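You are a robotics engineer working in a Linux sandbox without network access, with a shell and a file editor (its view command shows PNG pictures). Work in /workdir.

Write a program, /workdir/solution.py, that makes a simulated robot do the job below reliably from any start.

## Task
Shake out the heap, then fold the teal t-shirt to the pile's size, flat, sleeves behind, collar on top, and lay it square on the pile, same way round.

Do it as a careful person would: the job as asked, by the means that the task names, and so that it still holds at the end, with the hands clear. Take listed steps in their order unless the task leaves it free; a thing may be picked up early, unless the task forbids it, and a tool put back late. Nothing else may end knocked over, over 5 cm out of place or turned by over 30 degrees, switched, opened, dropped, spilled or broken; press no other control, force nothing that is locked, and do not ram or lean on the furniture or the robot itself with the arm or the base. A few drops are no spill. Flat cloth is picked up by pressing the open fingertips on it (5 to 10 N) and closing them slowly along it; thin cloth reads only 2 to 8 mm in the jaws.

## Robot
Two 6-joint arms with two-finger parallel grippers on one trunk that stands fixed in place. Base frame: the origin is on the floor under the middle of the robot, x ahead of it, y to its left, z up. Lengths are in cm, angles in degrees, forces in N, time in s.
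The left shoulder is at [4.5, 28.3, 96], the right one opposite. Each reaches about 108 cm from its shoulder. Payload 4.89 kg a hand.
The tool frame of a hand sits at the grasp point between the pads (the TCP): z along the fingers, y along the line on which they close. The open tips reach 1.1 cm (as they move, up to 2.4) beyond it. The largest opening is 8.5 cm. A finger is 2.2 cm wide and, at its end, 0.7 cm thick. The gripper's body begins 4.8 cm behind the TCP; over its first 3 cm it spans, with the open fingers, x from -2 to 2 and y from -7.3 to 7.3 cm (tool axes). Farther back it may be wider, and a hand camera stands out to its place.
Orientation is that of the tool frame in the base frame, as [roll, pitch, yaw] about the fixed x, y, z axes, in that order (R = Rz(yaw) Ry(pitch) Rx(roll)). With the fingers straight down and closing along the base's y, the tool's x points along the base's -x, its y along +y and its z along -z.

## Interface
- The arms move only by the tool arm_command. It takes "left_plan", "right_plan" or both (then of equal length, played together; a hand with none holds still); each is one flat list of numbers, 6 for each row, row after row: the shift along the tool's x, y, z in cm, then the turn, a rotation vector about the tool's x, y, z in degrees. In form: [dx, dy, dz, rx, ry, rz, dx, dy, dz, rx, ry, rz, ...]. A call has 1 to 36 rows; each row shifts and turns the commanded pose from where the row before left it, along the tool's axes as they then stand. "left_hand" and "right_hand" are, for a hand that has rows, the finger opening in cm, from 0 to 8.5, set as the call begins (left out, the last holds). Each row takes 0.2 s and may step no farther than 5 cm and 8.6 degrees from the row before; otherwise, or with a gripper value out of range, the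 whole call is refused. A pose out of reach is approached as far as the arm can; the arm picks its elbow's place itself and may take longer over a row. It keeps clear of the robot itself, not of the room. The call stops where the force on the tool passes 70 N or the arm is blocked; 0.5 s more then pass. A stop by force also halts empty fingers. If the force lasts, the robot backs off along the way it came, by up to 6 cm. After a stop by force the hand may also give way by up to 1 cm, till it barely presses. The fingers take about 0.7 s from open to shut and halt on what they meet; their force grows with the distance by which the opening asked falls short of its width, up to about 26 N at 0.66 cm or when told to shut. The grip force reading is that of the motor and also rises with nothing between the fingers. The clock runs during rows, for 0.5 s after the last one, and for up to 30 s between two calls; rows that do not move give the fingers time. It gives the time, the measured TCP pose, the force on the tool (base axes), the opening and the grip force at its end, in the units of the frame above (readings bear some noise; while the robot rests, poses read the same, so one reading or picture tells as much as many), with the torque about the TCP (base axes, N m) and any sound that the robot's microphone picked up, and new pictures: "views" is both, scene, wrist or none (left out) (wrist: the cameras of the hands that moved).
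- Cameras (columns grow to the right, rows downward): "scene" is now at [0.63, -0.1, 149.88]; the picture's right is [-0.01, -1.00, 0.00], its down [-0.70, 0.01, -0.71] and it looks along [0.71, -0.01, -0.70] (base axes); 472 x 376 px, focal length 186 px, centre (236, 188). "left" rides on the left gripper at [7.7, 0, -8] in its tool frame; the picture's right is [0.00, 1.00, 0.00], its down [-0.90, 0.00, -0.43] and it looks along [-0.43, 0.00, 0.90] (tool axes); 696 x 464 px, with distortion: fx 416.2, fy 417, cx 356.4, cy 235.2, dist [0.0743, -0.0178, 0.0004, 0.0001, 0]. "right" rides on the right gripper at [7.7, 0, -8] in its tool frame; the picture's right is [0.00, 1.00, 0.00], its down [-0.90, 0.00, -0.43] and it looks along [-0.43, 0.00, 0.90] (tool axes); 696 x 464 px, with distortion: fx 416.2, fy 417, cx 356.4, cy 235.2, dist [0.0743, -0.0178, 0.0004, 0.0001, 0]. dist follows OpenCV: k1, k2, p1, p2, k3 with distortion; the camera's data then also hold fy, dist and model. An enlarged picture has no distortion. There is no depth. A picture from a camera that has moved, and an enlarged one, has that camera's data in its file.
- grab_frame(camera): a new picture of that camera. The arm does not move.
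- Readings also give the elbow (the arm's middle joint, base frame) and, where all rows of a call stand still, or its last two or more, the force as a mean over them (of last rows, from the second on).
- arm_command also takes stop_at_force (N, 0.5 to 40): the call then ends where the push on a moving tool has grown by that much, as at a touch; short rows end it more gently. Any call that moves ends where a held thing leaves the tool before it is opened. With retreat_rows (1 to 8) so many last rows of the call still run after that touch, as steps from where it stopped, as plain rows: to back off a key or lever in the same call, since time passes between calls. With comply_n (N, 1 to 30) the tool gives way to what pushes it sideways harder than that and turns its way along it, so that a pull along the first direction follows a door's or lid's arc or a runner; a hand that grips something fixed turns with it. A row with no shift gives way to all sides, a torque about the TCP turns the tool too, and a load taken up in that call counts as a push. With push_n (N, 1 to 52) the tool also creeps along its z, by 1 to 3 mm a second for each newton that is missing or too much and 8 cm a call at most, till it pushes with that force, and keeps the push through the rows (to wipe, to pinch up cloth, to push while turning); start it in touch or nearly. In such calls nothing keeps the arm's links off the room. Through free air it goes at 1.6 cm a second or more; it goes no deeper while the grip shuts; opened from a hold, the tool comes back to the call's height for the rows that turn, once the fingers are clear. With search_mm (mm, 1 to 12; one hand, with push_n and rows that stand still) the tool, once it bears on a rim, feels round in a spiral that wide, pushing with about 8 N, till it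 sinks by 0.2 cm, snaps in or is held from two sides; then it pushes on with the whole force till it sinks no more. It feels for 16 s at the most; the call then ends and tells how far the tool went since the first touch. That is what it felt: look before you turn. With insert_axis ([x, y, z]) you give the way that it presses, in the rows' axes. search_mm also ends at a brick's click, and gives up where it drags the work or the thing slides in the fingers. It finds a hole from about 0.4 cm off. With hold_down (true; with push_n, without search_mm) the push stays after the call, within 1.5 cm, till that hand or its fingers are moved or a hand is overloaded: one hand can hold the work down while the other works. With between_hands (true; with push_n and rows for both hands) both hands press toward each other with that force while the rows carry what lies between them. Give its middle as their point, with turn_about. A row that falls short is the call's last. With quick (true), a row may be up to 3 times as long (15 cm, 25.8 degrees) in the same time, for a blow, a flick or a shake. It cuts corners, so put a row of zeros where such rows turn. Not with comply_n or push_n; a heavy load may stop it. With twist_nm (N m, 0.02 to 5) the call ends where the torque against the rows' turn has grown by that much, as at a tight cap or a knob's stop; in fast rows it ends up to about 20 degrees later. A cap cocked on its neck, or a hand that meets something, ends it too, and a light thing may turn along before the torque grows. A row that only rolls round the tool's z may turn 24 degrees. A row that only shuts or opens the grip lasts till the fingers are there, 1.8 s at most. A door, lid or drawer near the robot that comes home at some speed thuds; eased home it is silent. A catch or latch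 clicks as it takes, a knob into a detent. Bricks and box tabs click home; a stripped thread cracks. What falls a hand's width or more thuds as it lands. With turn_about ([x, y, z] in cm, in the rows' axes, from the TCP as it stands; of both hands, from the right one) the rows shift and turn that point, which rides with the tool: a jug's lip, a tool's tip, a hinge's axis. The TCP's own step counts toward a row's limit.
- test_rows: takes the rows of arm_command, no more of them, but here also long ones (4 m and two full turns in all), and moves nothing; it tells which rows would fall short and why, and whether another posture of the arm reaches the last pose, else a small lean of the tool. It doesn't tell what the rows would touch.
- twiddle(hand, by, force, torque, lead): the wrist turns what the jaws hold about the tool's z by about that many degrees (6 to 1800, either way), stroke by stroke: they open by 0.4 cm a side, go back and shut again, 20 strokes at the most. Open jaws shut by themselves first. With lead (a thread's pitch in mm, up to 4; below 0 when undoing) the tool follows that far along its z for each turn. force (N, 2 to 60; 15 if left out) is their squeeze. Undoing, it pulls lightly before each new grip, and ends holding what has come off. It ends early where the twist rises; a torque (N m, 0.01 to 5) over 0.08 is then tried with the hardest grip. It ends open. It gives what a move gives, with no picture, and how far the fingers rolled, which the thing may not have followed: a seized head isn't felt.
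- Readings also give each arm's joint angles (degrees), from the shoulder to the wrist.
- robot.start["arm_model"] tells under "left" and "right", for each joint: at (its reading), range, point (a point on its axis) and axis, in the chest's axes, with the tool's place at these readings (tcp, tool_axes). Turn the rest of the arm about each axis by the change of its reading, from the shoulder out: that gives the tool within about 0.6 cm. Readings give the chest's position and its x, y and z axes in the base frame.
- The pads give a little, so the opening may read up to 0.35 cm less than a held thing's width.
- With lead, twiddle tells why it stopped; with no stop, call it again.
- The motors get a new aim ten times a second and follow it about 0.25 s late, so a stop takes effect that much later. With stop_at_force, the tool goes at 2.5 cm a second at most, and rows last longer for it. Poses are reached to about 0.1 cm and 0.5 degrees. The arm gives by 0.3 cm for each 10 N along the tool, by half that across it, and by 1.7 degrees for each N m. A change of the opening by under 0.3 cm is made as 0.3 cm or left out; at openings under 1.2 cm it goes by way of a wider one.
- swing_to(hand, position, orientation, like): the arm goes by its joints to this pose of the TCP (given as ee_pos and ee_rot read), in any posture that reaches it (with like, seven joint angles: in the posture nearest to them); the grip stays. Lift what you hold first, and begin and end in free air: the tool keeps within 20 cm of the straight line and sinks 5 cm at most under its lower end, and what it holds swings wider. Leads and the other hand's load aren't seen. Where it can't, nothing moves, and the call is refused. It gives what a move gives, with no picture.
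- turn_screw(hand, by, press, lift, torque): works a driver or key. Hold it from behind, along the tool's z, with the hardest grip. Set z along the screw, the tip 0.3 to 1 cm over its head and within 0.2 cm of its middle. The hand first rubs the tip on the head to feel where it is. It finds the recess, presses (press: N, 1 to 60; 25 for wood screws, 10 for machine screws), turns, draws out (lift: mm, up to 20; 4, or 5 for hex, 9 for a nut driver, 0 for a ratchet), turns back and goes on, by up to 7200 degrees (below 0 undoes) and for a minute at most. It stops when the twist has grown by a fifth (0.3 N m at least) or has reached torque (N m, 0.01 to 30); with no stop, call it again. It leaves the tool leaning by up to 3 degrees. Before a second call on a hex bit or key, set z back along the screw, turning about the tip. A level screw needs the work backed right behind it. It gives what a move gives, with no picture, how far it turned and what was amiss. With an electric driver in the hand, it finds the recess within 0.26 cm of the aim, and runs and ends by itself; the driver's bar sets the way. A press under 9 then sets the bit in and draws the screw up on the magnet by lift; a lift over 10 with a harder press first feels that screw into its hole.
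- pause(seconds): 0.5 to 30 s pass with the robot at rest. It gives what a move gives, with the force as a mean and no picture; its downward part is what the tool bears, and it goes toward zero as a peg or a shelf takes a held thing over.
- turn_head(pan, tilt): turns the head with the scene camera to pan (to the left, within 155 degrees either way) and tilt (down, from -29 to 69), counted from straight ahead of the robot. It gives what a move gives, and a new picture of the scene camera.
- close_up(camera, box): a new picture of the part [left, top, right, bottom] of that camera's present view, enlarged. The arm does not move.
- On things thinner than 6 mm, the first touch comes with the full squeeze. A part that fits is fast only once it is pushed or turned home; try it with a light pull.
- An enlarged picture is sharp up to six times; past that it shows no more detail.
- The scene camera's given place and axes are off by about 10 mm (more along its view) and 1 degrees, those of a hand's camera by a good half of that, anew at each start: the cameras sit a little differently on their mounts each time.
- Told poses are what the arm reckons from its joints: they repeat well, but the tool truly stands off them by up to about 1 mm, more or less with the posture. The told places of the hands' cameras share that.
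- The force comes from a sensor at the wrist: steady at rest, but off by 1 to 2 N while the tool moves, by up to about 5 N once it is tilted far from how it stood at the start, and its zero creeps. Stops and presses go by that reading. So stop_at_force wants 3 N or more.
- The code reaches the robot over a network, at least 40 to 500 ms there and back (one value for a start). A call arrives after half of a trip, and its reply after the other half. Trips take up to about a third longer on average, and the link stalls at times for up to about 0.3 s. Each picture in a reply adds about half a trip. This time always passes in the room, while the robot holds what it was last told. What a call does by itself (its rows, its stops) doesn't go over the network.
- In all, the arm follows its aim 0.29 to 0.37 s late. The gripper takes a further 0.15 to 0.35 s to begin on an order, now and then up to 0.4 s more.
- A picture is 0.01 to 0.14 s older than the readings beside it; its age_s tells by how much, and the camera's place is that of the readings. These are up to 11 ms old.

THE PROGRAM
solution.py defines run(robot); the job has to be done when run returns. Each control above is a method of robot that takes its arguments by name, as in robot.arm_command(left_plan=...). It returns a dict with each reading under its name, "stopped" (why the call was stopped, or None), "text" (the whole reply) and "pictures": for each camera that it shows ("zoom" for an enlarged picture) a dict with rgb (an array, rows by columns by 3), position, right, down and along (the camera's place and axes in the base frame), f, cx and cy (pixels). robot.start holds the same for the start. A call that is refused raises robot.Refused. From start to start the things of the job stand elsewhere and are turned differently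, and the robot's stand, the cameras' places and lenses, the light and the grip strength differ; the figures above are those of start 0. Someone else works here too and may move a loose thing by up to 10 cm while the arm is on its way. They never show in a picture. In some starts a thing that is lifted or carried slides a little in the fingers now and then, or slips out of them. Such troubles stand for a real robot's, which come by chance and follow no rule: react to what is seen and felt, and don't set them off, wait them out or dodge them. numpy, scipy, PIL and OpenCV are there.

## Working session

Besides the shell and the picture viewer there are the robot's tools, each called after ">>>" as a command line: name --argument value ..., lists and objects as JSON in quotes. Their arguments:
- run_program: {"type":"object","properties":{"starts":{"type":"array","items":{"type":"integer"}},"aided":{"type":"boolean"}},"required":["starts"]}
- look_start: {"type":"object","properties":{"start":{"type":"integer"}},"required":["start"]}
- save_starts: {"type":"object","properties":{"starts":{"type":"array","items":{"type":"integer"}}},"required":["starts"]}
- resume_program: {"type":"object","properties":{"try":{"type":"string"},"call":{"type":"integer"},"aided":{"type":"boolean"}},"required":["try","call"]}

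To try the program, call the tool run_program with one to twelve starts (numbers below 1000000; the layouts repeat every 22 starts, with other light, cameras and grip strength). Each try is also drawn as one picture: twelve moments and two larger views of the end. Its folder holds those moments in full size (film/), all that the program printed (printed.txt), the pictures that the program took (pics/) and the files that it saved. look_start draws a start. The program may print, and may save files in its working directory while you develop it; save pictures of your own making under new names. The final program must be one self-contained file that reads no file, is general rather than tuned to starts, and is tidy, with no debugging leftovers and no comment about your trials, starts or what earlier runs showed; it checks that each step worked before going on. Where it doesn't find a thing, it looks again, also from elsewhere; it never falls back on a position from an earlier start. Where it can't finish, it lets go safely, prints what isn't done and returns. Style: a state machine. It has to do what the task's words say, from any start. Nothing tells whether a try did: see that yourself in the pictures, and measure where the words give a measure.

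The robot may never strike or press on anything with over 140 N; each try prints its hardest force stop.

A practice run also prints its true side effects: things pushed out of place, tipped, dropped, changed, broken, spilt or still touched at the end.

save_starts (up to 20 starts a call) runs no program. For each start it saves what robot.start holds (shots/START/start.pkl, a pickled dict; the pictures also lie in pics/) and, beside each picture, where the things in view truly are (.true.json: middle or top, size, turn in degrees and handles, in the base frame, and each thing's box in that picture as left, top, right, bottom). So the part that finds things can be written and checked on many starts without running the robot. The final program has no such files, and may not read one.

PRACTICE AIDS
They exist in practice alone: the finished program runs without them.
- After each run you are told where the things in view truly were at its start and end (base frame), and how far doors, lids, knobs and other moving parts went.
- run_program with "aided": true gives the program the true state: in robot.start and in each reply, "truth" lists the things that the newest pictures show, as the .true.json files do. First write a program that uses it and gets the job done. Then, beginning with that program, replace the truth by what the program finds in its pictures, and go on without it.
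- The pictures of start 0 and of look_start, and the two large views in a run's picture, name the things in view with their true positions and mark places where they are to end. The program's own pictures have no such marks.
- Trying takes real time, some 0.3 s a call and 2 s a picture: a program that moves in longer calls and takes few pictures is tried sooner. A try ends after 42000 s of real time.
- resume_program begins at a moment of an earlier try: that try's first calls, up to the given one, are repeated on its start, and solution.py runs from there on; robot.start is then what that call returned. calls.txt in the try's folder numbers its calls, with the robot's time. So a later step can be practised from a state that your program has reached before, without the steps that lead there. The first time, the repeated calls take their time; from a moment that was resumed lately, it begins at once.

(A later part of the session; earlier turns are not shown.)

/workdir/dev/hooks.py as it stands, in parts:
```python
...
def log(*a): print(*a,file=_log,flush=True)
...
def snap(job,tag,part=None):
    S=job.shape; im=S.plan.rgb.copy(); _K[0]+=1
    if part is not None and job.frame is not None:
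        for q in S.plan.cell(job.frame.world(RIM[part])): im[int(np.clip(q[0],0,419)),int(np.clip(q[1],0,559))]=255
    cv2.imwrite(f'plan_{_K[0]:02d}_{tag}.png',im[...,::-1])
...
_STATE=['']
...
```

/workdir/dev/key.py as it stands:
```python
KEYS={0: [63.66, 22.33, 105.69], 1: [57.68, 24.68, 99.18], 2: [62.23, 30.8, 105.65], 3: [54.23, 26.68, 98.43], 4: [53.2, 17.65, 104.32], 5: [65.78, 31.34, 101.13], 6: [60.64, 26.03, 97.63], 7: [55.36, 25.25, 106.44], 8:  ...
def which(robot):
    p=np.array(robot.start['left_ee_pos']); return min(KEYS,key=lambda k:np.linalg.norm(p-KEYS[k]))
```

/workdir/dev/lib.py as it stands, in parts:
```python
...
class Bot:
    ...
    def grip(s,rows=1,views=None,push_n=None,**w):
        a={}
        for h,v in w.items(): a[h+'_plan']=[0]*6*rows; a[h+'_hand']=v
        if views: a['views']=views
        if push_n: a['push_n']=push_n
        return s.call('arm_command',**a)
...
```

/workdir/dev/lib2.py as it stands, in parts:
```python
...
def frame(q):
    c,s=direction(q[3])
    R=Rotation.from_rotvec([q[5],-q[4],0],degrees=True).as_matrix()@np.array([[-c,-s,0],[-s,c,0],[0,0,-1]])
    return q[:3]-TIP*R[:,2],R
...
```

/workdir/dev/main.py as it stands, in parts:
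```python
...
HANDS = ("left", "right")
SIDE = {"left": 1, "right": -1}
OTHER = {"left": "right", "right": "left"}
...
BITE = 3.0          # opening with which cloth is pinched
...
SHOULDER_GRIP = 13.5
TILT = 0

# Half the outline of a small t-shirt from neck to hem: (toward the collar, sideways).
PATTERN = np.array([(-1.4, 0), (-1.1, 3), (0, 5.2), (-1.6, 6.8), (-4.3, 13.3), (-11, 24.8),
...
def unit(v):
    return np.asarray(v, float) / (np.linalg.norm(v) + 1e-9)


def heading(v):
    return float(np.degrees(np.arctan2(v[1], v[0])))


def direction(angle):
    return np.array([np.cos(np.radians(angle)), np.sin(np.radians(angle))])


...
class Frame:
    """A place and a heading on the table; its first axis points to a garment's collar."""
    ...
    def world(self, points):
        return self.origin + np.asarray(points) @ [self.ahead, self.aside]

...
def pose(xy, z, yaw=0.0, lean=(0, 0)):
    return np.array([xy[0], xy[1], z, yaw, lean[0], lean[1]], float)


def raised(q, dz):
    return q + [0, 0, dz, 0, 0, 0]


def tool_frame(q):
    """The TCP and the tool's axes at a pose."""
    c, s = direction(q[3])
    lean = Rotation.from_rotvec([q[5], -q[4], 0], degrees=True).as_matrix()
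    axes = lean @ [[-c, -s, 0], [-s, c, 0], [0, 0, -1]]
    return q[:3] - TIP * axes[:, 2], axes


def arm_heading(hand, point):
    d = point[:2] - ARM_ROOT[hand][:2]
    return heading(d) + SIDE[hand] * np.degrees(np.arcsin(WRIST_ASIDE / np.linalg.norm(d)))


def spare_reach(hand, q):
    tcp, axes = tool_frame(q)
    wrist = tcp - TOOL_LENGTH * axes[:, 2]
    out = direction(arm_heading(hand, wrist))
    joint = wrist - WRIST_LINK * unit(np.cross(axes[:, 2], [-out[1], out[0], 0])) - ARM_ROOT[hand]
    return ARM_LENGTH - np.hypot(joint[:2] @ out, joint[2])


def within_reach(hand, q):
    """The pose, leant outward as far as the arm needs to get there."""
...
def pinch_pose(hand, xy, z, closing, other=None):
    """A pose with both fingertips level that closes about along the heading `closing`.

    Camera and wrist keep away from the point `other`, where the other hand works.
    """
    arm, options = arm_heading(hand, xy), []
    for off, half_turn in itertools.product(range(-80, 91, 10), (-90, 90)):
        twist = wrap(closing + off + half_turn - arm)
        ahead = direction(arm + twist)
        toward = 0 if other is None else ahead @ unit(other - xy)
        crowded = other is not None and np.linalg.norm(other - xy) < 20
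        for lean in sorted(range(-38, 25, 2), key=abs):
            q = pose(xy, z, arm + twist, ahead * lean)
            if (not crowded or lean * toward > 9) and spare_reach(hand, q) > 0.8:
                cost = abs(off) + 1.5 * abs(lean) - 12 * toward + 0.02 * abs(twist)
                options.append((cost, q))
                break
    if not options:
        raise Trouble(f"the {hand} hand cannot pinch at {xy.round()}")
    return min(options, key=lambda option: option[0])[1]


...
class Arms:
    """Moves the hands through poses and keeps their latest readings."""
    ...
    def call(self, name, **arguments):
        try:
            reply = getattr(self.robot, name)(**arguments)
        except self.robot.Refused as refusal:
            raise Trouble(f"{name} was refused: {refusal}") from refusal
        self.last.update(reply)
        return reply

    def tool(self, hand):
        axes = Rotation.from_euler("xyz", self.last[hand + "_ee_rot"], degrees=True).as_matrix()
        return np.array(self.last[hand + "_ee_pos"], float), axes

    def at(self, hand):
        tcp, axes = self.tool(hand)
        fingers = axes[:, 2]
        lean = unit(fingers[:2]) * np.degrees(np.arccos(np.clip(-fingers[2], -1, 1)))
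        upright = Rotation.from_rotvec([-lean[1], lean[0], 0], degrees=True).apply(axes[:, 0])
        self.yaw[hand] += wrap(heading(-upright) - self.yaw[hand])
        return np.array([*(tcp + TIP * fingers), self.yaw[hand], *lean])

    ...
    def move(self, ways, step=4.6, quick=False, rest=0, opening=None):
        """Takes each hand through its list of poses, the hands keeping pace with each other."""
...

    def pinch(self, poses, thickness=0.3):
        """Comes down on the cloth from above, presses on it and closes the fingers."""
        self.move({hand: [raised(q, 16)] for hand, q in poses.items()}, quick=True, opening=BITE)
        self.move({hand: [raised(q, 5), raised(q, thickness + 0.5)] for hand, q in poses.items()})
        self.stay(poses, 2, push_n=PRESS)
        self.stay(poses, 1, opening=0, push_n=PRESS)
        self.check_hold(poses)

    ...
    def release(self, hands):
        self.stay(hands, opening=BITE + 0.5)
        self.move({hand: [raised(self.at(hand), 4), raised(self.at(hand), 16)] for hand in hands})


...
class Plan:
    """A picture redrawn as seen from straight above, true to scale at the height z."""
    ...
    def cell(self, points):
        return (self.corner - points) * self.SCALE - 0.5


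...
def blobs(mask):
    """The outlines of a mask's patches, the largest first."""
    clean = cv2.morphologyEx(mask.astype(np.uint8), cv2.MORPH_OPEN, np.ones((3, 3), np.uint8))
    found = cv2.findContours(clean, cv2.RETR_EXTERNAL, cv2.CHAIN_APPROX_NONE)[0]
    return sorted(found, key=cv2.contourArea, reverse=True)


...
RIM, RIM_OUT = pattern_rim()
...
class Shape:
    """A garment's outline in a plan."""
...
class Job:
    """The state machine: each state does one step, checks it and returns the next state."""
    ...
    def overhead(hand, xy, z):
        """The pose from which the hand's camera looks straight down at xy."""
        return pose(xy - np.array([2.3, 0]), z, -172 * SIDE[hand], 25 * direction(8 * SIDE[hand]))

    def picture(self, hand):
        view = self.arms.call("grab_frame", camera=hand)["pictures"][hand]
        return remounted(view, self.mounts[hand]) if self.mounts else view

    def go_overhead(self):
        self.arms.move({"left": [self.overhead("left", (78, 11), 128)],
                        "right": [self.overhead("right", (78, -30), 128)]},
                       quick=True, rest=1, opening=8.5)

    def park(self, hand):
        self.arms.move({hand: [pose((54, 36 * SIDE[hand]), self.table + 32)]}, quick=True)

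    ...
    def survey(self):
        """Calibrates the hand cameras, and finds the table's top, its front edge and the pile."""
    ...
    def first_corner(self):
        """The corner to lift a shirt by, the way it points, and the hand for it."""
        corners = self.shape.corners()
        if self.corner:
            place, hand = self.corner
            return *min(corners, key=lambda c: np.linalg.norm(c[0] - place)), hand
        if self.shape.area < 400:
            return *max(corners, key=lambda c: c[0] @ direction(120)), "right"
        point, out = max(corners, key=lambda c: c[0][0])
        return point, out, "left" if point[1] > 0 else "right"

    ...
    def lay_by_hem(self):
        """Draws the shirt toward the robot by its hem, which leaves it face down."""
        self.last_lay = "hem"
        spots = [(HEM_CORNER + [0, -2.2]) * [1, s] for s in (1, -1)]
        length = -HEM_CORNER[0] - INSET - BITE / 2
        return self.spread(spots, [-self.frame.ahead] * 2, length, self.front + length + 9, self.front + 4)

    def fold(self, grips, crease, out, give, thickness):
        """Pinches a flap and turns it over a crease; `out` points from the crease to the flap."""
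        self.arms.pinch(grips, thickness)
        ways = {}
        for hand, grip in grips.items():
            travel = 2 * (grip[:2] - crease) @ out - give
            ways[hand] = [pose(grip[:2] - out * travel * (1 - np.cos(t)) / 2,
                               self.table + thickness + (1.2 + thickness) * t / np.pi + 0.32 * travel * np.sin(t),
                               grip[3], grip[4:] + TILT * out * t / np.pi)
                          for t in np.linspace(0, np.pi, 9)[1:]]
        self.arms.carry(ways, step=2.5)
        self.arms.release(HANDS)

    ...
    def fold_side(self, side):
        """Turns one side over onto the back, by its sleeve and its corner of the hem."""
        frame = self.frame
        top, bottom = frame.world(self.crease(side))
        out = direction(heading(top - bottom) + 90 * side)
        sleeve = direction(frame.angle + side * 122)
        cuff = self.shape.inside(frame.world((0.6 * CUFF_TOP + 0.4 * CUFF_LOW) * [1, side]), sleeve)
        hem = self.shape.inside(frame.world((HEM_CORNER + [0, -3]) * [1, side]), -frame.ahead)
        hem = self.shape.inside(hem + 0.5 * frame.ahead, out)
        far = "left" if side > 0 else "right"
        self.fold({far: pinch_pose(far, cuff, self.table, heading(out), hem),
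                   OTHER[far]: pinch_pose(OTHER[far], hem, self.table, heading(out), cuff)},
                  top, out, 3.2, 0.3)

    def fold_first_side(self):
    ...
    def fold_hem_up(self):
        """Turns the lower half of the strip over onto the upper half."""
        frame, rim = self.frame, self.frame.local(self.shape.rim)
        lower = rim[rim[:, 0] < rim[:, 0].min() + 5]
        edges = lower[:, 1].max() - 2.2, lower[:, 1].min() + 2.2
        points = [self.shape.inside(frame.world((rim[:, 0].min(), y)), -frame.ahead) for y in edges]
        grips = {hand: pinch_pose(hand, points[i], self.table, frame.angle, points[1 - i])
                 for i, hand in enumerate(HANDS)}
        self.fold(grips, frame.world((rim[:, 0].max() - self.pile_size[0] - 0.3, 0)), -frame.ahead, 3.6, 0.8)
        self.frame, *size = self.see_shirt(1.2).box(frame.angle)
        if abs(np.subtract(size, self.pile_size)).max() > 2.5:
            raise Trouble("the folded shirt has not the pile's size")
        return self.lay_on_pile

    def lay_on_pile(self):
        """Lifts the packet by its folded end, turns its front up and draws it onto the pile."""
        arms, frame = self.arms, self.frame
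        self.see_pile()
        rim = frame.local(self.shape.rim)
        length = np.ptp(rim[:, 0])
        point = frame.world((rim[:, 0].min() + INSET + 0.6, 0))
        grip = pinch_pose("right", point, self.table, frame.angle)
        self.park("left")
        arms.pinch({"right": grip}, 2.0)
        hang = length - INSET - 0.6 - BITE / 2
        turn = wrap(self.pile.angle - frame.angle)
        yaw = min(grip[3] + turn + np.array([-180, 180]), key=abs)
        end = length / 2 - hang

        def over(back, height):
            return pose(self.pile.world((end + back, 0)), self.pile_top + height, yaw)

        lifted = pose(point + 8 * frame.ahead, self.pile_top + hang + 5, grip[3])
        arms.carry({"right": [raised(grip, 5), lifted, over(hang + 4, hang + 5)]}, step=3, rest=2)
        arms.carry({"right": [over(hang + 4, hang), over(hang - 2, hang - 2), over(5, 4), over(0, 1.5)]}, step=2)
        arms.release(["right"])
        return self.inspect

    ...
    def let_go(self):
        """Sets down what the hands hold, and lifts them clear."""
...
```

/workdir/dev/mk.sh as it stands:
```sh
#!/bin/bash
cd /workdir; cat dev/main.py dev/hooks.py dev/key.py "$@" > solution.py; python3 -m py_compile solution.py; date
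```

View /workdir/runs/010_start21/film.png

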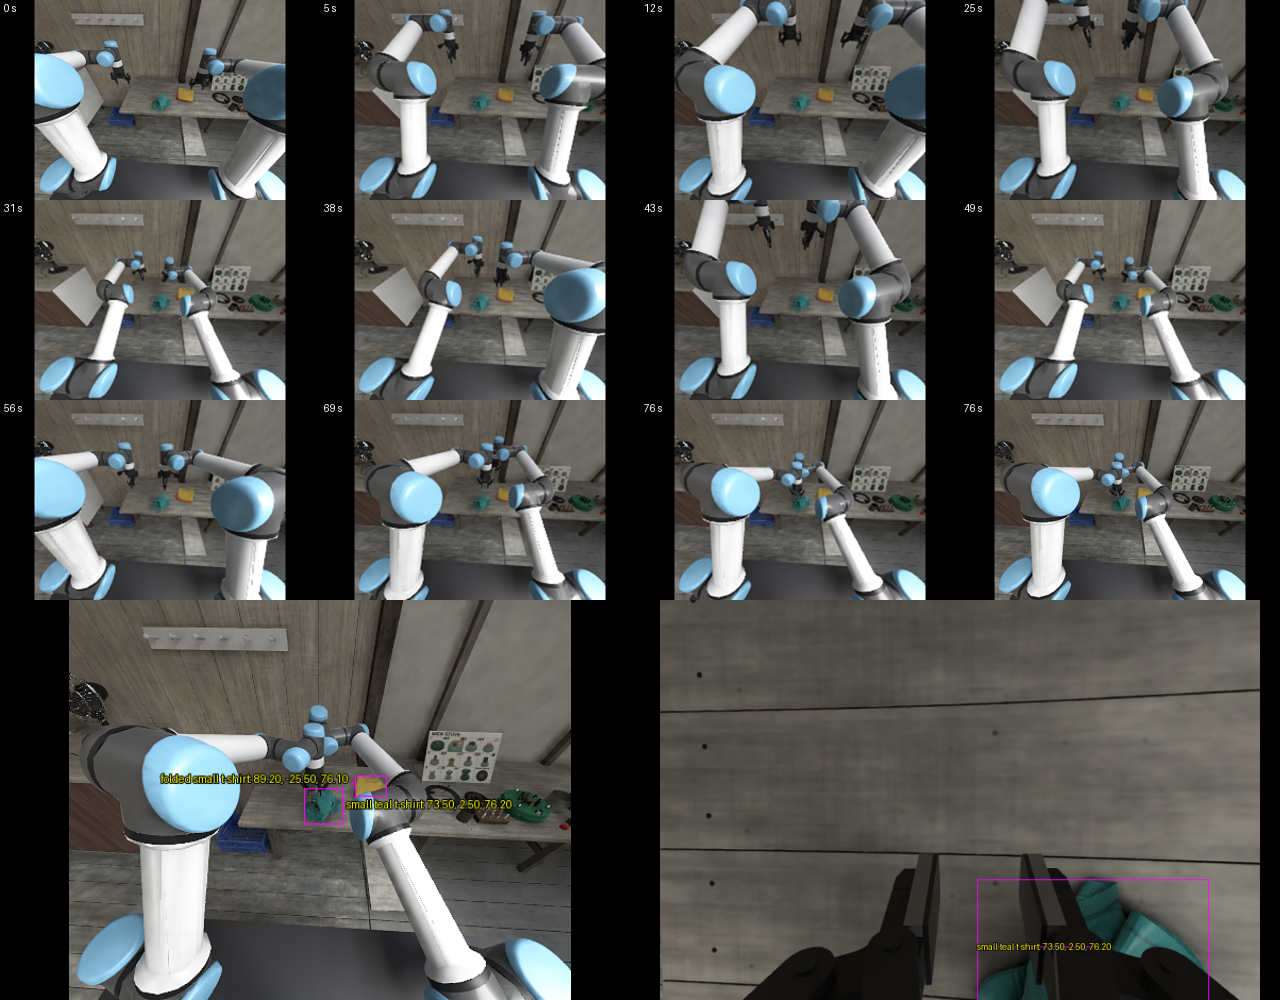

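```bash
cd /workdir && python3 - <<'E'
s=open('dev/main.py').read()
def rep(a,b):
    global s
    assert s.count(a)==1,(s.count(a),a); s=s.replace(a,b)
rep('''    Camera and wrist keep away from the point `other`, where the other hand works.
    """
    arm, options = arm_heading(hand, xy), []
''','''    Where the other hand works close by, at `other`, camera and wrist keep away from it.
    """
    arm, options = arm_heading(hand, xy), []
    crowded = other is not None and np.linalg.norm(other - xy) < 20
''')
rep('''        toward = 0 if other is None else ahead @ unit(other - xy)
        crowded = other is not None and np.linalg.norm(other - xy) < 20
        for lean in sorted(range(-38, 25, 2), key=abs):
            q = pose(xy, z, arm + twist, ahead * lean)
            if (not crowded or lean * toward > 9) and spare_reach(hand, q) > 0.8:
                cost = abs(off) + 1.5 * abs(lean) - 12 * toward + 0.02 * abs(twist)
                options.append((cost, q))
                break
''','''        for lean in sorted(range(-38, 25, 2), key=abs) if abs(twist) < 140 else ():
            q = pose(xy, z, arm + twist, ahead * lean)
            if crowded and (lean < 0 or q[4:] @ unit(other - xy) < 9):
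                continue
            if spare_reach(hand, q) > 0.8:
                options.append((abs(off) + 1.5 * abs(lean) + 0.02 * abs(twist), q))
                break
''')
rep('''        return pose(xy - np.array([2.3, 0]), z, -172 * SIDE[hand], 25 * direction(8 * SIDE[hand]))
''','''        yaw = arm_heading(hand, np.array(xy)) - 158 * SIDE[hand]
        return pose(xy + 2.5 * direction(yaw), z, yaw, -25 * direction(yaw))
''')
rep('''        self.move({hand: [raised(self.at(hand), 4), raised(self.at(hand), 16)] for hand in hands})
''','''        self.move({hand: [self.at(hand) - np.r_[back * self.tool(hand)[1][:, 2], 0, 0, 0] for back in (4, 12)]
                   for hand in hands})
''')
rep('''{hand: [raised(q, 16)] for hand, q in poses.items()}, quick=True, opening=BITE)''','''{hand: [raised(q, hover)] for hand, q in poses.items()}, quick=True, opening=BITE)''')
rep('''def pinch(self, poses, thickness=0.3):''','''def pinch(self, poses, thickness=0.3, hover=16):''')
rep('''{hand: [raised(q, 5), raised(q, thickness + 0.5)] for''','''{hand: [raised(q, thickness + 3), raised(q, thickness + 0.5)] for''')
rep('''    def fold(self, grips, crease, out, give, thickness):''','''    def fold(self, grips, crease, out, give, thickness, leans):''')
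rep('''self.arms.pinch(grips, thickness)''','''self.arms.pinch(grips, thickness, hover=7)''')
rep('''grip[3], grip[4:] + TILT * out * t / np.pi)''','''grip[3], grip[4:] + leans[hand] * min(1, t / 2))''')
rep('''        far = "left" if side > 0 else "right"
        self.fold({far: pinch_pose(far, cuff, self.table, heading(out), hem),
                   OTHER[far]: pinch_pose(OTHER[far], hem, self.table, heading(out), cuff)},
                  top, out, 3.2, 0.3)
''','''        far, near = HANDS[::side]
        grips = {far: pinch_pose(far, cuff, self.table, heading(out)),
                 near: pinch_pose(near, hem, self.table, heading(out))}
        self.fold(grips, top, out, 3.2, 0.3, {far: TILT * out, near: 18 * frame.ahead + NEAR_TILT * out})
        self.park(near)
''')
rep('''-frame.ahead, 3.6, 0.8)''','''-frame.ahead, 3.6, 0.8,
                  dict.fromkeys(HANDS, np.zeros(2)))''')
rep('''self.front + length + 9, self.front + 4)''','''self.front + length + 1, self.front + 2.5)''')
rep('''TILT = 0
''','''TILT = 0
NEAR_TILT = 15
''')
open('dev/main.py','w').write(s)
E
cat > dev/dry.py <<'E'
import re
def fake(job,poly,frame):
    plan=Plan(job.v,73); m=np.zeros(plan.rgb.shape[:2],np.uint8)
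    cv2.fillPoly(m,[np.int32(plan.cell(frame.world(poly))[:,::-1])],1); job.shape=Shape(plan,blobs(m)[0]); job.frame=frame; return job.shape
def run(robot):
    job=Job(robot); job.survey(); job.v=dict(job.picture('right'),position=np.array([78,11,141.]))
    A=job.arms; job.go_overhead(); home={h:A.at(h) for h in HANDS}; real={h:A.tool(h) for h in HANDS}
    cur=dict(home); rec=[]
    Arms.check_hold=lambda s,h:None
    Arms.stay=lambda s,*a,**k:None
    Arms.shake=lambda s,*a,**k:None
    Arms.at=lambda s,h:cur[h].copy()
    Arms.tool=lambda s,h:tool_frame(cur[h])
    def play(s,paths,opening=None,**k):
        n=len(next(iter(paths.values())))
        for i in sorted(set(list(range(n-1,-1,-max(2,n//4))))):
            for h in paths: cur[h]=paths[h][i]
            rec.append(dict(cur))
    Arms.play=play
    strip=np.array([(0,9.2),(-42,7.8),(-42,-7.8),(0,-9.2)]); packet=np.array([(0,9.2),(-22,8.5),(-22,-8.5),(0,-9.2)])
    Job.see_shirt=lambda s,*a:(s.go_overhead(),fake(s,packet,F))[1]
    Job.see_pile=lambda s:None
    for yc in (3,9,14):
      yd=max(3,yc-5); Job.free_middle=lambda s,w:yc if w>22 else yd
      F=Frame((103.5,yc),0)
      for name,poly,fr,fn in (('shL',RIM,Frame((80,yd+14.5),41),job.lay_by_shoulders),('shR',RIM,Frame((80,yd-14.5),-41),job.lay_by_shoulders),
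        ('hem',RIM,F,job.lay_by_hem),('s1',RIM,F,lambda:job.fold_side(-1)),('s2',RIM,F,lambda:job.fold_side(1)),('x',strip,F,job.fold_hem_up),('pile',packet,F,job.lay_on_pile)):
        cur.update(home); rec.clear(); fake(job,poly,fr)
        try: fn(); job.go_overhead()
        except Trouble as e: log('TROUBLE',e)
        for squeeze in (0,3):
            a={}
            for h in HANDS:
                fr_=[real[h]]
                for r in rec[:36]:
                    q=r[h].copy(); q[:2]+=squeeze*unit((r[OTHER[h]]-q)[:2])/2; 
                    try: q=within_reach(h,q)
                    except Trouble: pass
                    fr_.append(tool_frame(q))
                a[h+'_plan']=np.round([[*(x.T@(q-p)),*Rotation.from_matrix(x.T@y).as_rotvec(degrees=True)] for (p,x),(q,y) in zip(fr_,fr_[1:])],3).ravel().tolist()
            try: t=robot.test_rows(**a)['text']
            except Exception as e: t=str(e)
            log('#####',yc,name,squeeze,len(rec),t[:330].replace('\n',' | '))
            for n in sorted(set(map(int,re.findall(r'row (\d+):',t))))[:2]: log('      row',n,rec[n-1]['left'],rec[n-1]['right'])
E
dev/mk.sh dev/dry.py
```

```text
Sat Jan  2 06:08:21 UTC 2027
```

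>>> run_program --starts '[3]' --aided true

```text
start 3: the program ran to its end; ended at 17 s after 57 calls; force stops 0; side effects: none; picture: runs/011_start3/film.png
truly, at the start (base frame, cm): small teal t-shirt middle [73.5, 2.5, 76.2], its own corners (two of the hem, then the upper outer ends) [[67.4, 2.1, 73.1], [70.9, 1.5, 73.2], [76.9, -6.7, 73.1], [68.4, 10.0, 73.1]], the middle of its top edge [83.2, 0.7, 73.2], 21% lying open; folded small t-shirt middle [77.6, -40.1, 76.1], turned -88.0 degrees; folded small t-shirt middle [77.4, -39.7, 74.0], turned -91.0 degrees
truly, at the end (base frame, cm): small teal t-shirt middle [73.5, 2.5, 76.2], its own corners (two of the hem, then the upper outer ends) [[67.4, 2.1, 73.1], [70.9, 1.5, 73.2], [76.9, -6.7, 73.1], [68.4, 10.0, 73.1]], the middle of its top edge [83.2, 0.7, 73.2], 21% lying open
```

```bash
cd /workdir && grep -v "grab_frame\|=====\|BOX" runs/011_start3/log.txt | cut -c1-330 | tail -75
```

```text
[1] t=1.7 real=1 l:[ 65.9  22.1 116.   -0.1  -0.1   0. ] w8.53 f[0.5, -0.2, -0.7] r:[ 66.  -25.9 116.   -0.2   0.1  -0.1] w8.53 f[-0.6, 0.0, -0.2] 
[4] t=3.8 real=1 l:[ 78.   26.  116.  -90.    0.3  -0.1] w8.53 f[0.3, 0.7, -0.5] r:[ 78.  -29.9 115.9  90.4  -0.2  -0.1] w8.53 f[0.1, 0.1, -0.3] 
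[7] t=5.9 real=1 l:[  75.6   10.6  128.1 -171.4   24.6    4. ] w8.53 f[2.5, 0.5, -0.5] r:[ 75.7 -29.  128.  156.5  23.2  -9.7] w8.53 f[-0.4, 0.7, 0.1] 
[10] t=8.8 real=1 r:[ 75.8 -29.  127.9 157.1  22.8 -10. ] w8.53 f[-0.3, 0.2, 0.2] 
[12] t=10.6 real=1 r:[ 75.3 -38.8 106.8 148.6  21.7 -12.7] w8.53 f[-0.2, 0.2, 0.5] 
PILE 72.72364672815416 60.177400307276365 [ 77.5 -40. ] 2.6 [21.8 18. ] 76.98 {'name': 'folded small t-shirt', 'centre': [77.6, -40.1, 76.1], 'size': [18.9, 22.9, 2.1], 'yaw': -88.0, 'tilt': 0, 'foot_top_z': [75.1, 77.2]}
[15] t=12.6 real=1 l:[  75.5   10.6  128.  -171.4   24.5    3.9] w8.53 f[1.6, 0.2, -0.5] r:[ 75.7 -29.  127.9 157.   22.7 -10.2] w8.53 f[-0.8, 0.5, -0.5] 
##### 3 shL 0 23 every row is in reach
##### 3 shL 3 23 every row is in reach
##### 3 shR 0 23 every row is in reach
##### 3 shR 3 23 every row is in reach
##### 3 hem 0 20 every row is in reach
##### 3 hem 3 20 every row is in reach
##### 3 s1 0 21 every row is in reach
##### 3 s1 3 21 every row is in reach
##### 3 s2 0 21 every row is in reach
##### 3 s2 3 21 every row is in reach
##### 3 x 0 17 every row is in reach
##### 3 x 3 17 every row is in reach
PILE 72.72364672815416 60.177400307276365 [ 77.5 -40. ] 2.6 [21.8 18. ] 76.98 None
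##### 3 pile 0 28 every row is in reach
##### 3 pile 3 28 every row is in reach
##### 9 shL 0 23 every row is in reach
##### 9 shL 3 23 every row is in reach
##### 9 shR 0 21 every row is in reach
##### 9 shR 3 21 every row is in reach
##### 9 hem 0 21 every row is in reach
##### 9 hem 3 21 every row is in reach
##### 9 s1 0 21 every row is in reach
##### 9 s1 3 21 every row is in reach
##### 9 s2 0 22 every row is in reach
##### 9 s2 3 22 every row is in reach
##### 9 x 0 17 every row is in reach
##### 9 x 3 17 every row is in reach
PILE 72.72364672815416 60.177400307276365 [ 77.5 -40. ] 2.6 [21.8 18. ] 76.98 None
##### 9 pile 0 28 every row is in reach
##### 9 pile 3 28 every row is in reach
##### 14 shL 0 23 every row is in reach
##### 14 shL 3 23 every row is in reach
##### 14 shR 0 22 every row is in reach
##### 14 shR 3 22 every row is in reach
##### 14 hem 0 21 every row is in reach
##### 14 hem 3 21 every row is in reach
##### 14 s1 0 21 every row is in reach
##### 14 s1 3 21 every row is in reach
##### 14 s2 0 22 every row is in reach
##### 14 s2 3 22 every row is in reach
##### 14 x 0 18 every row is in reach
##### 14 x 3 18 every row is in reach
PILE 72.72364672815416 60.177400307276365 [ 77.5 -40. ] 2.6 [21.8 18. ] 76.98 None
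##### 14 pile 0 28 every row is in reach
##### 14 pile 3 28 every row is in reach
```

```bash
cd /workdir && cat > dev/dry2.py <<'E'
def fake(job,poly,frame):
    plan=Plan(job.v,73); m=np.zeros(plan.rgb.shape[:2],np.uint8)
    cv2.fillPoly(m,[np.int32(plan.cell(frame.world(poly))[:,::-1])],1); job.shape=Shape(plan,blobs(m)[0]); job.frame=frame; return job.shape
def run(robot):
    job=Job(robot); job.survey(); job.v=dict(job.picture('right'),position=np.array([78,11,141.]))
    job.table+=11.5; job.pile_top+=11.5
    Arms.check_hold=lambda s,h:None
    Arms.stay=lambda s,*a,**k:None
    Arms.shake=lambda s,*a,**k:None
    yc={3:3,9:9,21:15}[which(robot)]
    F=Frame((103.5,yc),0)
    strip=np.array([(0,9.2),(-42,7.8),(-42,-7.8),(0,-9.2)]); packet=np.array([(0,9.2),(-22,8.5),(-22,-8.5),(0,-9.2)])
    Job.see_shirt=lambda s,*a:(s.go_overhead(),fake(s,packet,F))[1]
    Job.see_pile=lambda s:None
    for name,poly,fr,fn in (('s1',RIM,F,lambda:job.fold_side(-1)),('s2',RIM,F,lambda:job.fold_side(1)),('x',strip,F,job.fold_hem_up),('pile',packet,F,job.lay_on_pile)):
        log('#####',name); job.go_overhead(); fake(job,poly,fr)
        try: fn()
        except Trouble as e:
            log('TROUBLE',e,[l for l in job.arms.last['text'].split('\n') if 'reach' in l])
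            for h in sorted(HANDS,key=lambda h:job.arms.at(h)[0]):
                try: job.park(h)
                except Trouble: pass
E
sed -i "s/if 'short' in o\['text'\]: log('   TEXT',.*/if 'short' in o['text']: log('   TEXT',[l[:300] for l in o['text'].split('\\\\n') if 'short' in l])/" dev/hooks.py; grep -n TEXT dev/hooks.py; dev/mk.sh dev/dry2.py
```

```text
19:        if 'short' in o['text']: log('   TEXT',[l[:300] for l in o['text'].split('\n') if 'short' in l])
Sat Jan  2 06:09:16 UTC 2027
```

>>> run_program --starts '[3,9,21]' --aided true

```text
start 3: the program ran to its end; ended at 72 s after 39 calls; force stops 0; side effects: none; picture: runs/012_start3/film.png
truly, at the start (base frame, cm): small teal t-shirt middle [73.5, 2.5, 76.2], its own corners (two of the hem, then the upper outer ends) [[67.4, 2.1, 73.1], [70.9, 1.5, 73.2], [76.9, -6.7, 73.1], [68.4, 10.0, 73.1]], the middle of its top edge [83.2, 0.7, 73.2], 21% lying open; folded small t-shirt middle [77.6, -40.1, 76.1], turned -88.0 degrees; folded small t-shirt middle [77.4, -39.7, 74.0], turned -91.0 degrees
truly, at the end (base frame, cm): small teal t-shirt middle [73.5, 2.5, 76.2], its own corners (two of the hem, then the upper outer ends) [[67.4, 2.1, 73.1], [70.9, 1.5, 73.2], [76.9, -6.7, 73.1], [68.4, 10.0, 73.1]], the middle of its top edge [83.2, 0.7, 73.2], 21% lying open; folded small t-shirt middle [77.6, -40.1, 76.1], turned -88.0 degrees; folded small t-shirt middle [77.4, -39.7, 74.0], turned -91.0 degrees; narrow chimney middle [70.0, -70.5, 76.5], turned -90.0 degrees; pan ring middle [87.5, -67.0, 74.2], turned -70.0 degrees

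start 9: the program ran to its end; ended at 74 s after 39 calls; force stops 0; side effects: none; picture: runs/012_start9/film.png
truly, at the start (base frame, cm): small teal t-shirt middle [73.5, 2.5, 76.2], its own corners (two of the hem, then the upper outer ends) [[67.4, 2.1, 73.1], [70.9, 1.5, 73.2], [76.9, -6.7, 73.1], [68.4, 10.0, 73.1]], the middle of its top edge [83.2, 0.7, 73.2], 21% lying open; folded small t-shirt middle [86.0, -31.2, 76.1], turned -79.0 degrees; folded small t-shirt middle [86.0, -30.3, 74.0], turned -82.0 degrees
truly, at the end (base frame, cm): small teal t-shirt middle [73.5, 2.5, 76.2], its own corners (two of the hem, then the upper outer ends) [[67.4, 2.1, 73.1], [70.9, 1.5, 73.2], [76.9, -6.7, 73.1], [68.4, 10.0, 73.1]], the middle of its top edge [83.2, 0.7, 73.2], 21% lying open; folded small t-shirt middle [86.0, -31.2, 76.1], turned -79.0 degrees; folded small t-shirt middle [86.0, -30.3, 74.0], turned -82.0 degrees

start 21: the program ran to its end; ended at 88 s after 39 calls; force stops 0; side effects: none; picture: runs/012_start21/film.png
truly, at the start (base frame, cm): small teal t-shirt middle [73.5, 2.5, 76.2], its own corners (two of the hem, then the upper outer ends) [[67.4, 2.1, 73.1], [70.9, 1.5, 73.2], [76.9, -6.7, 73.1], [68.4, 10.0, 73.1]], the middle of its top edge [83.2, 0.7, 73.2], 21% lying open; folded small t-shirt middle [89.2, -25.5, 76.1], turned -102.0 degrees; folded small t-shirt middle [89.0, -25.4, 74.0], turned -105.0 degrees
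truly, at the end (base frame, cm): small teal t-shirt middle [73.5, 2.5, 76.2], its own corners (two of the hem, then the upper outer ends) [[67.4, 2.1, 73.1], [70.9, 1.5, 73.2], [76.9, -6.7, 73.1], [68.4, 10.0, 73.1]], the middle of its top edge [83.2, 0.7, 73.2], 21% lying open; folded small t-shirt middle [89.2, -25.5, 76.1], turned -102.0 degrees; folded small t-shirt middle [89.0, -25.4, 74.0], turned -105.0 degrees
```

```bash
cd /workdir && for k in 3 9 21; do echo == $k; grep -B1 "TEXT" runs/012_start$k/log.txt | cut -c1-330; grep "###\|TROUBLE" runs/012_start$k/log.txt | cut -c1-60; done; sed -n '/##### x/,$p' runs/012_start21/log.txt | sed 's/ w[0-9.]* f\[[^]]*\]//g' | cut -c1-200
```

```text
== 3
##### s1
##### s2
##### x
##### pile
== 9
##### s1
##### s2
##### x
##### pile
== 21
##### s1
##### s2
##### x
##### pile
##### x
[27] t=48.0 real=2 l:[  75.4   10.7  127.9 -171.7   24.9    3.9] r:[ 75.8 -29.1 128.  156.6  23.  -10.1] 
===== fold_hem_up
[28] t=51.2 real=2 l:[ 63.5  20.8  91.6 -90.1  -0.  -10.1] r:[63.4  9.1 91.6 90.2 -0.  10. ] 
[29] t=53.5 real=1 l:[ 63.6  20.8  86.  -90.1  -0.  -10.1] r:[63.4  9.4 86.  90.2 -0.  10. ] 
[30] t=58.5 real=3 l:[ 95.5  21.   87.4 -89.8   2.8 -10.3] r:[95.5  9.2 87.4 89.8 23.3 19.4] 
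[31] t=60.2 real=1 l:[ 94.9  23.1  99.2 -89.8   7.  -10.5] r:[90.9  5.3 97.8 89.8 23.3 19.4] 
[32] t=62.8 real=1 l:[  75.6   10.7  128.  -171.4   24.6    3.8] r:[ 75.8 -29.  128.  156.8  22.9  -9.7] 
BOX [92.5 15.1] 0.0 [-11.   -9.2] [11.   9.2]
##### pile
[33] t=64.3 real=1 l:[  75.5   10.7  127.9 -171.4   24.6    3.7] r:[ 75.7 -29.1 128.  156.7  22.9  -9.8] 
===== lay_on_pile
[34] t=67.2 real=1 l:[ 54.1  36.1 116.6  -0.2   0.3  -0.1] 
[35] t=70.5 real=2 r:[ 84.   14.8 100.5  89.9   7.   27.6] 
[36] t=72.3 real=1 r:[84.1 15.  87.1 90.3  0.8 24.5] 
[37] t=81.3 real=5 r:[103.6 -28.3 111.3 258.2  35.   -0.1] 
[38] t=86.0 real=2 r:[  82.2  -24.    89.9 -101.4    0.1   -0.2] 
[39] t=87.6 real=1 r:[  82.2  -24.   101.9 -101.4   -0.1   -0.2] 
PILE 84.64686870716939 60.32704563177047 [ 89.  -25.4] -11.5 [21.9 18. ] 88.36 {'name': 'folded small t-shirt', 'centre': [89.2, -25.5, 76.1], 'size': [18.9, 22.9, 2.1], 'yaw': -102.0, 'tilt': 0, 'foo
```

```bash
cd /workdir && python3 - <<'E'
s=open('dev/main.py').read()
def rep(a,b):
    global s
    assert s.count(a)==1,(s.count(a),a); s=s.replace(a,b)
rep('''            return pose(self.pile.world((end + back, 0)), self.pile_top + height, yaw)
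''','''            return pose(self.pile.world((end + back, 0)), self.pile_top + height, yaw, lean)
''')
rep('''        end = length / 2 - hang
''','''        lean = Frame((0, 0), yaw - grip[3]).world(grip[4:])
        end = length / 2 - hang
''')
rep('''self.pile_top + hang + 5, grip[3])''','''self.pile_top + hang + 5, grip[3], grip[4:])''')
rep('''            return *max(corners, key=lambda c: c[0] @ direction(120)), "right"
''','''            return *max(corners, key=lambda c: c[0] @ direction(FIRST[0])), FIRST[1]
''')
rep('''NEAR_TILT = 15
''','''NEAR_TILT = 15
FIRST = (120, "right")
''')
open('dev/main.py','w').write(s)
E
cat >> dev/hooks.py <<'E'
def _after(name,what):
    f=getattr(Arms,name)
    def g(self,*a,**k):
        if what=='before': _pics(self,a[0],True)
        f(self,*a,**k)
        if what=='after': _pics(self,a[0],False)
    setattr(Arms,name,g)
def _pics(self,hands,wrist):
    self.call('close_up',camera='scene',box=[150,70,338,220])
    if wrist and _STATE[0]!='shake_out':
        for h in hands: self.call('grab_frame',camera=h)
_after('shake','after'); _after('release','before')
E
cat > dev/v1.py <<'E'
def run(robot):
    global SHOULDER_GRIP,TILT,NEAR_TILT,FIRST
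    k=which(robot); i=[0,1,2,3,4,5,6,7,8,9,10,11].index(k)
    SHOULDER_GRIP=(11,14.5,18)[i%3]; FIRST=((120,'right'),(-70,'left'))[i%2]; TILT,NEAR_TILT=((0,10),(15,30))[i//6]
    log('VARIANT',SHOULDER_GRIP,FIRST,TILT,NEAR_TILT)
    job=Job(robot); state=job.survey
    while state and (job.arms.last['t']<190 or state.__name__.startswith(('fold','lay_on','insp','look')) and job.arms.last['t']<270):
        try: state=state()
        except Trouble as e:
            try: job.let_go()
            except Trouble: return
            state=job.look
    snap(job,'end')
E
dev/mk.sh dev/v1.py
```

```text
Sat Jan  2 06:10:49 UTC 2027
```

>>> run_program --starts '[0,1,2,3,4,5,6,7,8,9,10,11]' --aided true

```text
start 0: the program ran to its end; ended at 234 s after 117 calls; force stops 0; side effects: none; picture: runs/013_start0/film.png
truly, at the start (base frame, cm): small teal t-shirt middle [73.5, 2.5, 76.2], its own corners (two of the hem, then the upper outer ends) [[67.4, 2.1, 73.1], [70.9, 1.5, 73.2], [76.9, -6.7, 73.1], [68.4, 10.0, 73.1]], the middle of its top edge [83.2, 0.7, 73.2], 21% lying open; folded small t-shirt middle [87.8, -32.7, 76.1], turned -66.0 degrees
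truly, at the end (base frame, cm): small teal t-shirt middle [69.7, 5.6, 73.6], its own corners (two of the hem, then the upper outer ends) [[78.3, 1.7, 73.9], [62.1, -20.1, 73.9], [88.6, -6.4, 73.7], [63.3, 28.7, 75.5]], the middle of its top edge [79.3, 17.9, 73.2], 63% lying open

start 1: the program ran to its end; ended at 236 s after 106 calls; force stops 0; side effects: none; picture: runs/013_start1/film.png
truly, at the start (base frame, cm): small teal t-shirt middle [73.5, 2.5, 76.2], its own corners (two of the hem, then the upper outer ends) [[67.4, 2.1, 73.1], [70.9, 1.5, 73.2], [76.9, -6.7, 73.1], [68.4, 10.0, 73.1]], the middle of its top edge [83.2, 0.7, 73.2], 21% lying open; folded small t-shirt middle [90.4, -28.5, 76.1], turned -109.0 degrees; folded small t-shirt middle [90.2, -27.9, 74.0], turned -112.0 degrees; narrow chimney middle [70.0, -70.5, 76.5], turned -90.0 degrees
truly, at the end (base frame, cm): small teal t-shirt middle [70.0, 7.1, 73.5], its own corners (two of the hem, then the upper outer ends) [[62.0, -19.7, 74.2], [78.9, 4.4, 74.6], [60.6, 31.6, 73.4], [90.0, -5.2, 73.7]], the middle of its top edge [81.2, 19.7, 73.2], 65% lying open

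start 2: the program ran to its end; ended at 244 s after 109 calls; force stops 0; side effects: none; picture: runs/013_start2/film.png
truly, at the start (base frame, cm): small teal t-shirt middle [73.5, 2.5, 76.2], its own corners (two of the hem, then the upper outer ends) [[67.4, 2.1, 73.1], [70.9, 1.5, 73.2], [76.9, -6.7, 73.1], [68.4, 10.0, 73.1]], the middle of its top edge [83.2, 0.7, 73.2], 21% lying open; folded small t-shirt middle [80.4, -31.4, 76.1], turned -72.0 degrees
truly, at the end (base frame, cm): small teal t-shirt middle [67.8, 0.3, 73.5], its own corners (two of the hem, then the upper outer ends) [[72.3, 4.5, 73.2], [59.4, 25.4, 69.5], [88.1, 12.9, 73.8], [62.0, -19.9, 74.1]], the middle of its top edge [80.0, -12.0, 73.4], 65% lying open

start 3: the program ran to its end; ended at 222 s after 120 calls; force stops 0; side effects: none; picture: runs/013_start3/film.png
truly, at the start (base frame, cm): small teal t-shirt middle [73.5, 2.5, 76.2], its own corners (two of the hem, then the upper outer ends) [[67.4, 2.1, 73.1], [70.9, 1.5, 73.2], [76.9, -6.7, 73.1], [68.4, 10.0, 73.1]], the middle of its top edge [83.2, 0.7, 73.2], 21% lying open; folded small t-shirt middle [77.6, -40.1, 76.1], turned -88.0 degrees; folded small t-shirt middle [77.4, -39.7, 74.0], turned -91.0 degrees
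truly, at the end (base frame, cm): small teal t-shirt middle [69.6, 9.0, 73.4], its own corners (two of the hem, then the upper outer ends) [[83.4, -5.0, 73.1], [89.6, 21.3, 73.4], [67.6, 29.0, 73.1], [58.4, -8.2, 65.5]], the middle of its top edge [67.9, 5.5, 73.6], 64% lying open

start 4: the program ran to its end; ended at 249 s after 127 calls; force stops 0; side effects: none; picture: runs/013_start4/film.png
truly, at the start (base frame, cm): small teal t-shirt middle [73.5, 2.5, 76.2], its own corners (two of the hem, then the upper outer ends) [[67.3, 2.1, 73.1], [70.9, 1.6, 73.2], [76.9, -6.7, 73.1], [68.4, 10.0, 73.1]], the middle of its top edge [83.2, 0.8, 73.2], 21% lying open; folded small t-shirt middle [82.7, -25.3, 76.1], turned -83.0 degrees; folded small t-shirt middle [82.7, -24.6, 74.0], turned -85.0 degrees
truly, at the end (base frame, cm): small teal t-shirt middle [70.2, 3.8, 73.6], its own corners (two of the hem, then the upper outer ends) [[87.7, -14.4, 73.2], [89.3, 17.0, 73.9], [61.1, 29.5, 73.8], [66.5, -11.7, 73.5]], the middle of its top edge [72.9, 6.9, 73.6], 67% lying open

start 5: the program ran to its end; ended at 235 s after 121 calls; force stops 0; side effects: none; picture: runs/013_start5/film.png
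truly, at the start (base frame, cm): small teal t-shirt middle [73.5, 2.5, 76.2], its own corners (two of the hem, then the upper outer ends) [[67.4, 2.1, 73.1], [70.9, 1.5, 73.2], [76.9, -6.7, 73.1], [68.4, 10.0, 73.1]], the middle of its top edge [83.2, 0.7, 73.2], 21% lying open; folded small t-shirt middle [86.1, -32.7, 76.1], turned -108.0 degrees; folded small t-shirt middle [85.9, -32.2, 74.0], turned -111.0 degrees
truly, at the end (base frame, cm): small teal t-shirt middle [70.1, 7.3, 73.9], its own corners (two of the hem, then the upper outer ends) [[80.7, -7.8, 73.2], [69.9, -16.3, 73.2], [82.5, 7.2, 75.1], [76.5, 21.6, 73.4]], the middle of its top edge [65.9, 24.3, 75.0], 59% lying open

start 6: the program ran to its end; ended at 222 s after 121 calls; force stops 0; side effects: none; picture: runs/013_start6/film.png
truly, at the start (base frame, cm): small teal t-shirt middle [73.5, 2.5, 76.2], its own corners (two of the hem, then the upper outer ends) [[67.4, 2.1, 73.1], [70.9, 1.5, 73.2], [76.9, -6.7, 73.1], [68.4, 10.0, 73.1]], the middle of its top edge [83.2, 0.7, 73.2], 21% lying open; folded small t-shirt middle [81.4, -38.6, 76.1], turned -113.0 degrees; folded small t-shirt middle [81.2, -37.7, 74.0], turned -116.0 degrees
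truly, at the end (base frame, cm): small teal t-shirt middle [68.0, 7.5, 73.4], its own corners (two of the hem, then the upper outer ends) [[87.5, -6.3, 73.2], [82.8, 22.6, 73.4], [63.6, 26.8, 74.1], [58.3, -14.7, 70.4]], the middle of its top edge [68.6, 2.8, 73.8], 64% lying open

start 7: the program ran to its end; ended at 219 s after 95 calls; force stops 0; side effects: none; picture: runs/013_start7/film.png
truly, at the start (base frame, cm): small teal t-shirt middle [73.5, 2.5, 76.2], its own corners (two of the hem, then the upper outer ends) [[67.3, 2.1, 73.1], [70.9, 1.6, 73.2], [76.9, -6.7, 73.1], [68.4, 10.0, 73.1]], the middle of its top edge [83.2, 0.8, 73.2], 21% lying open; folded small t-shirt middle [80.0, -27.6, 76.1], turned -112.0 degrees; folded small t-shirt middle [79.9, -26.8, 74.0], turned -114.0 degrees
truly, at the end (base frame, cm): small teal t-shirt middle [67.6, 3.4, 73.8], its own corners (two of the hem, then the upper outer ends) [[75.8, 7.4, 73.2], [66.0, 26.9, 73.6], [80.1, 17.9, 73.5], [64.0, -18.2, 74.2]], the middle of its top edge [75.7, -7.5, 73.2], 52% lying open

start 8: the program ran to its end; ended at 241 s after 123 calls; force stops 0; side effects: none; picture: runs/013_start8/film.png
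truly, at the start (base frame, cm): small teal t-shirt middle [73.5, 2.5, 76.2], its own corners (two of the hem, then the upper outer ends) [[67.4, 2.1, 73.1], [70.9, 1.5, 73.2], [76.9, -6.7, 73.1], [68.4, 10.0, 73.1]], the middle of its top edge [83.2, 0.7, 73.2], 21% lying open; folded small t-shirt middle [85.6, -36.2, 76.1], turned -71.0 degrees; folded small t-shirt middle [85.4, -35.6, 74.0], turned -74.0 degrees
truly, at the end (base frame, cm): small teal t-shirt middle [71.1, 0.8, 73.6], its own corners (two of the hem, then the upper outer ends) [[87.5, -18.8, 74.1], [92.8, 12.2, 73.7], [63.0, 25.4, 73.6], [66.0, -13.0, 73.5]], the middle of its top edge [70.6, 5.7, 73.6], 70% lying open

start 9: the program ran to its end; ended at 237 s after 123 calls; force stops 0; side effects: none; picture: runs/013_start9/film.png
truly, at the start (base frame, cm): small teal t-shirt middle [73.5, 2.5, 76.2], its own corners (two of the hem, then the upper outer ends) [[67.4, 2.1, 73.1], [70.9, 1.5, 73.2], [76.9, -6.7, 73.1], [68.4, 10.0, 73.1]], the middle of its top edge [83.2, 0.7, 73.2], 21% lying open; folded small t-shirt middle [86.0, -31.2, 76.1], turned -79.0 degrees; folded small t-shirt middle [86.0, -30.3, 74.0], turned -82.0 degrees
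truly, at the end (base frame, cm): small teal t-shirt middle [70.6, 1.8, 73.5], its own corners (two of the hem, then the upper outer ends) [[91.5, -13.7, 73.2], [90.1, 17.3, 73.2], [62.5, 25.8, 73.9], [62.2, -22.9, 74.1]], the middle of its top edge [69.0, 1.6, 73.6], 74% lying open

start 10: the program ran to its end; ended at 219 s after 124 calls; force stops 0; side effects: none; picture: runs/013_start10/film.png
truly, at the start (base frame, cm): small teal t-shirt middle [73.5, 2.5, 76.2], its own corners (two of the hem, then the upper outer ends) [[67.3, 2.1, 73.1], [70.9, 1.6, 73.2], [76.9, -6.7, 73.1], [68.4, 10.0, 73.1]], the middle of its top edge [83.2, 0.8, 73.2], 21% lying open; folded small t-shirt middle [82.4, -38.3, 76.1], turned -94.0 degrees; folded small t-shirt middle [82.3, -38.4, 74.0], turned -97.0 degrees
truly, at the end (base frame, cm): small teal t-shirt middle [83.4, 2.8, 73.5], its own corners (two of the hem, then the upper outer ends) [[61.2, 17.9, 73.6], [61.1, -13.4, 74.6], [90.3, -18.7, 73.3], [90.0, 23.7, 73.1]], the middle of its top edge [102.8, 3.0, 73.2], 91% lying open

start 11: the program ran to its end; ended at 197 s after 100 calls; force stops 0; side effects: none; picture: runs/013_start11/film.png
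truly, at the start (base frame, cm): small teal t-shirt middle [73.5, 2.5, 76.2], its own corners (two of the hem, then the upper outer ends) [[67.4, 2.1, 73.1], [70.9, 1.5, 73.2], [76.9, -6.7, 73.1], [68.4, 10.0, 73.1]], the middle of its top edge [83.2, 0.7, 73.2], 21% lying open; folded small t-shirt middle [83.0, -40.9, 76.1], turned -98.0 degrees; folded small t-shirt middle [82.8, -41.1, 74.0], turned -101.0 degrees
truly, at the end (base frame, cm): small teal t-shirt middle [70.4, -0.4, 73.6], its own corners (two of the hem, then the upper outer ends) [[86.9, -19.3, 74.0], [89.9, 11.8, 73.2], [62.8, 25.3, 73.5], [65.6, -14.7, 73.5]], the middle of its top edge [73.3, 2.5, 73.6], 65% lying open
```

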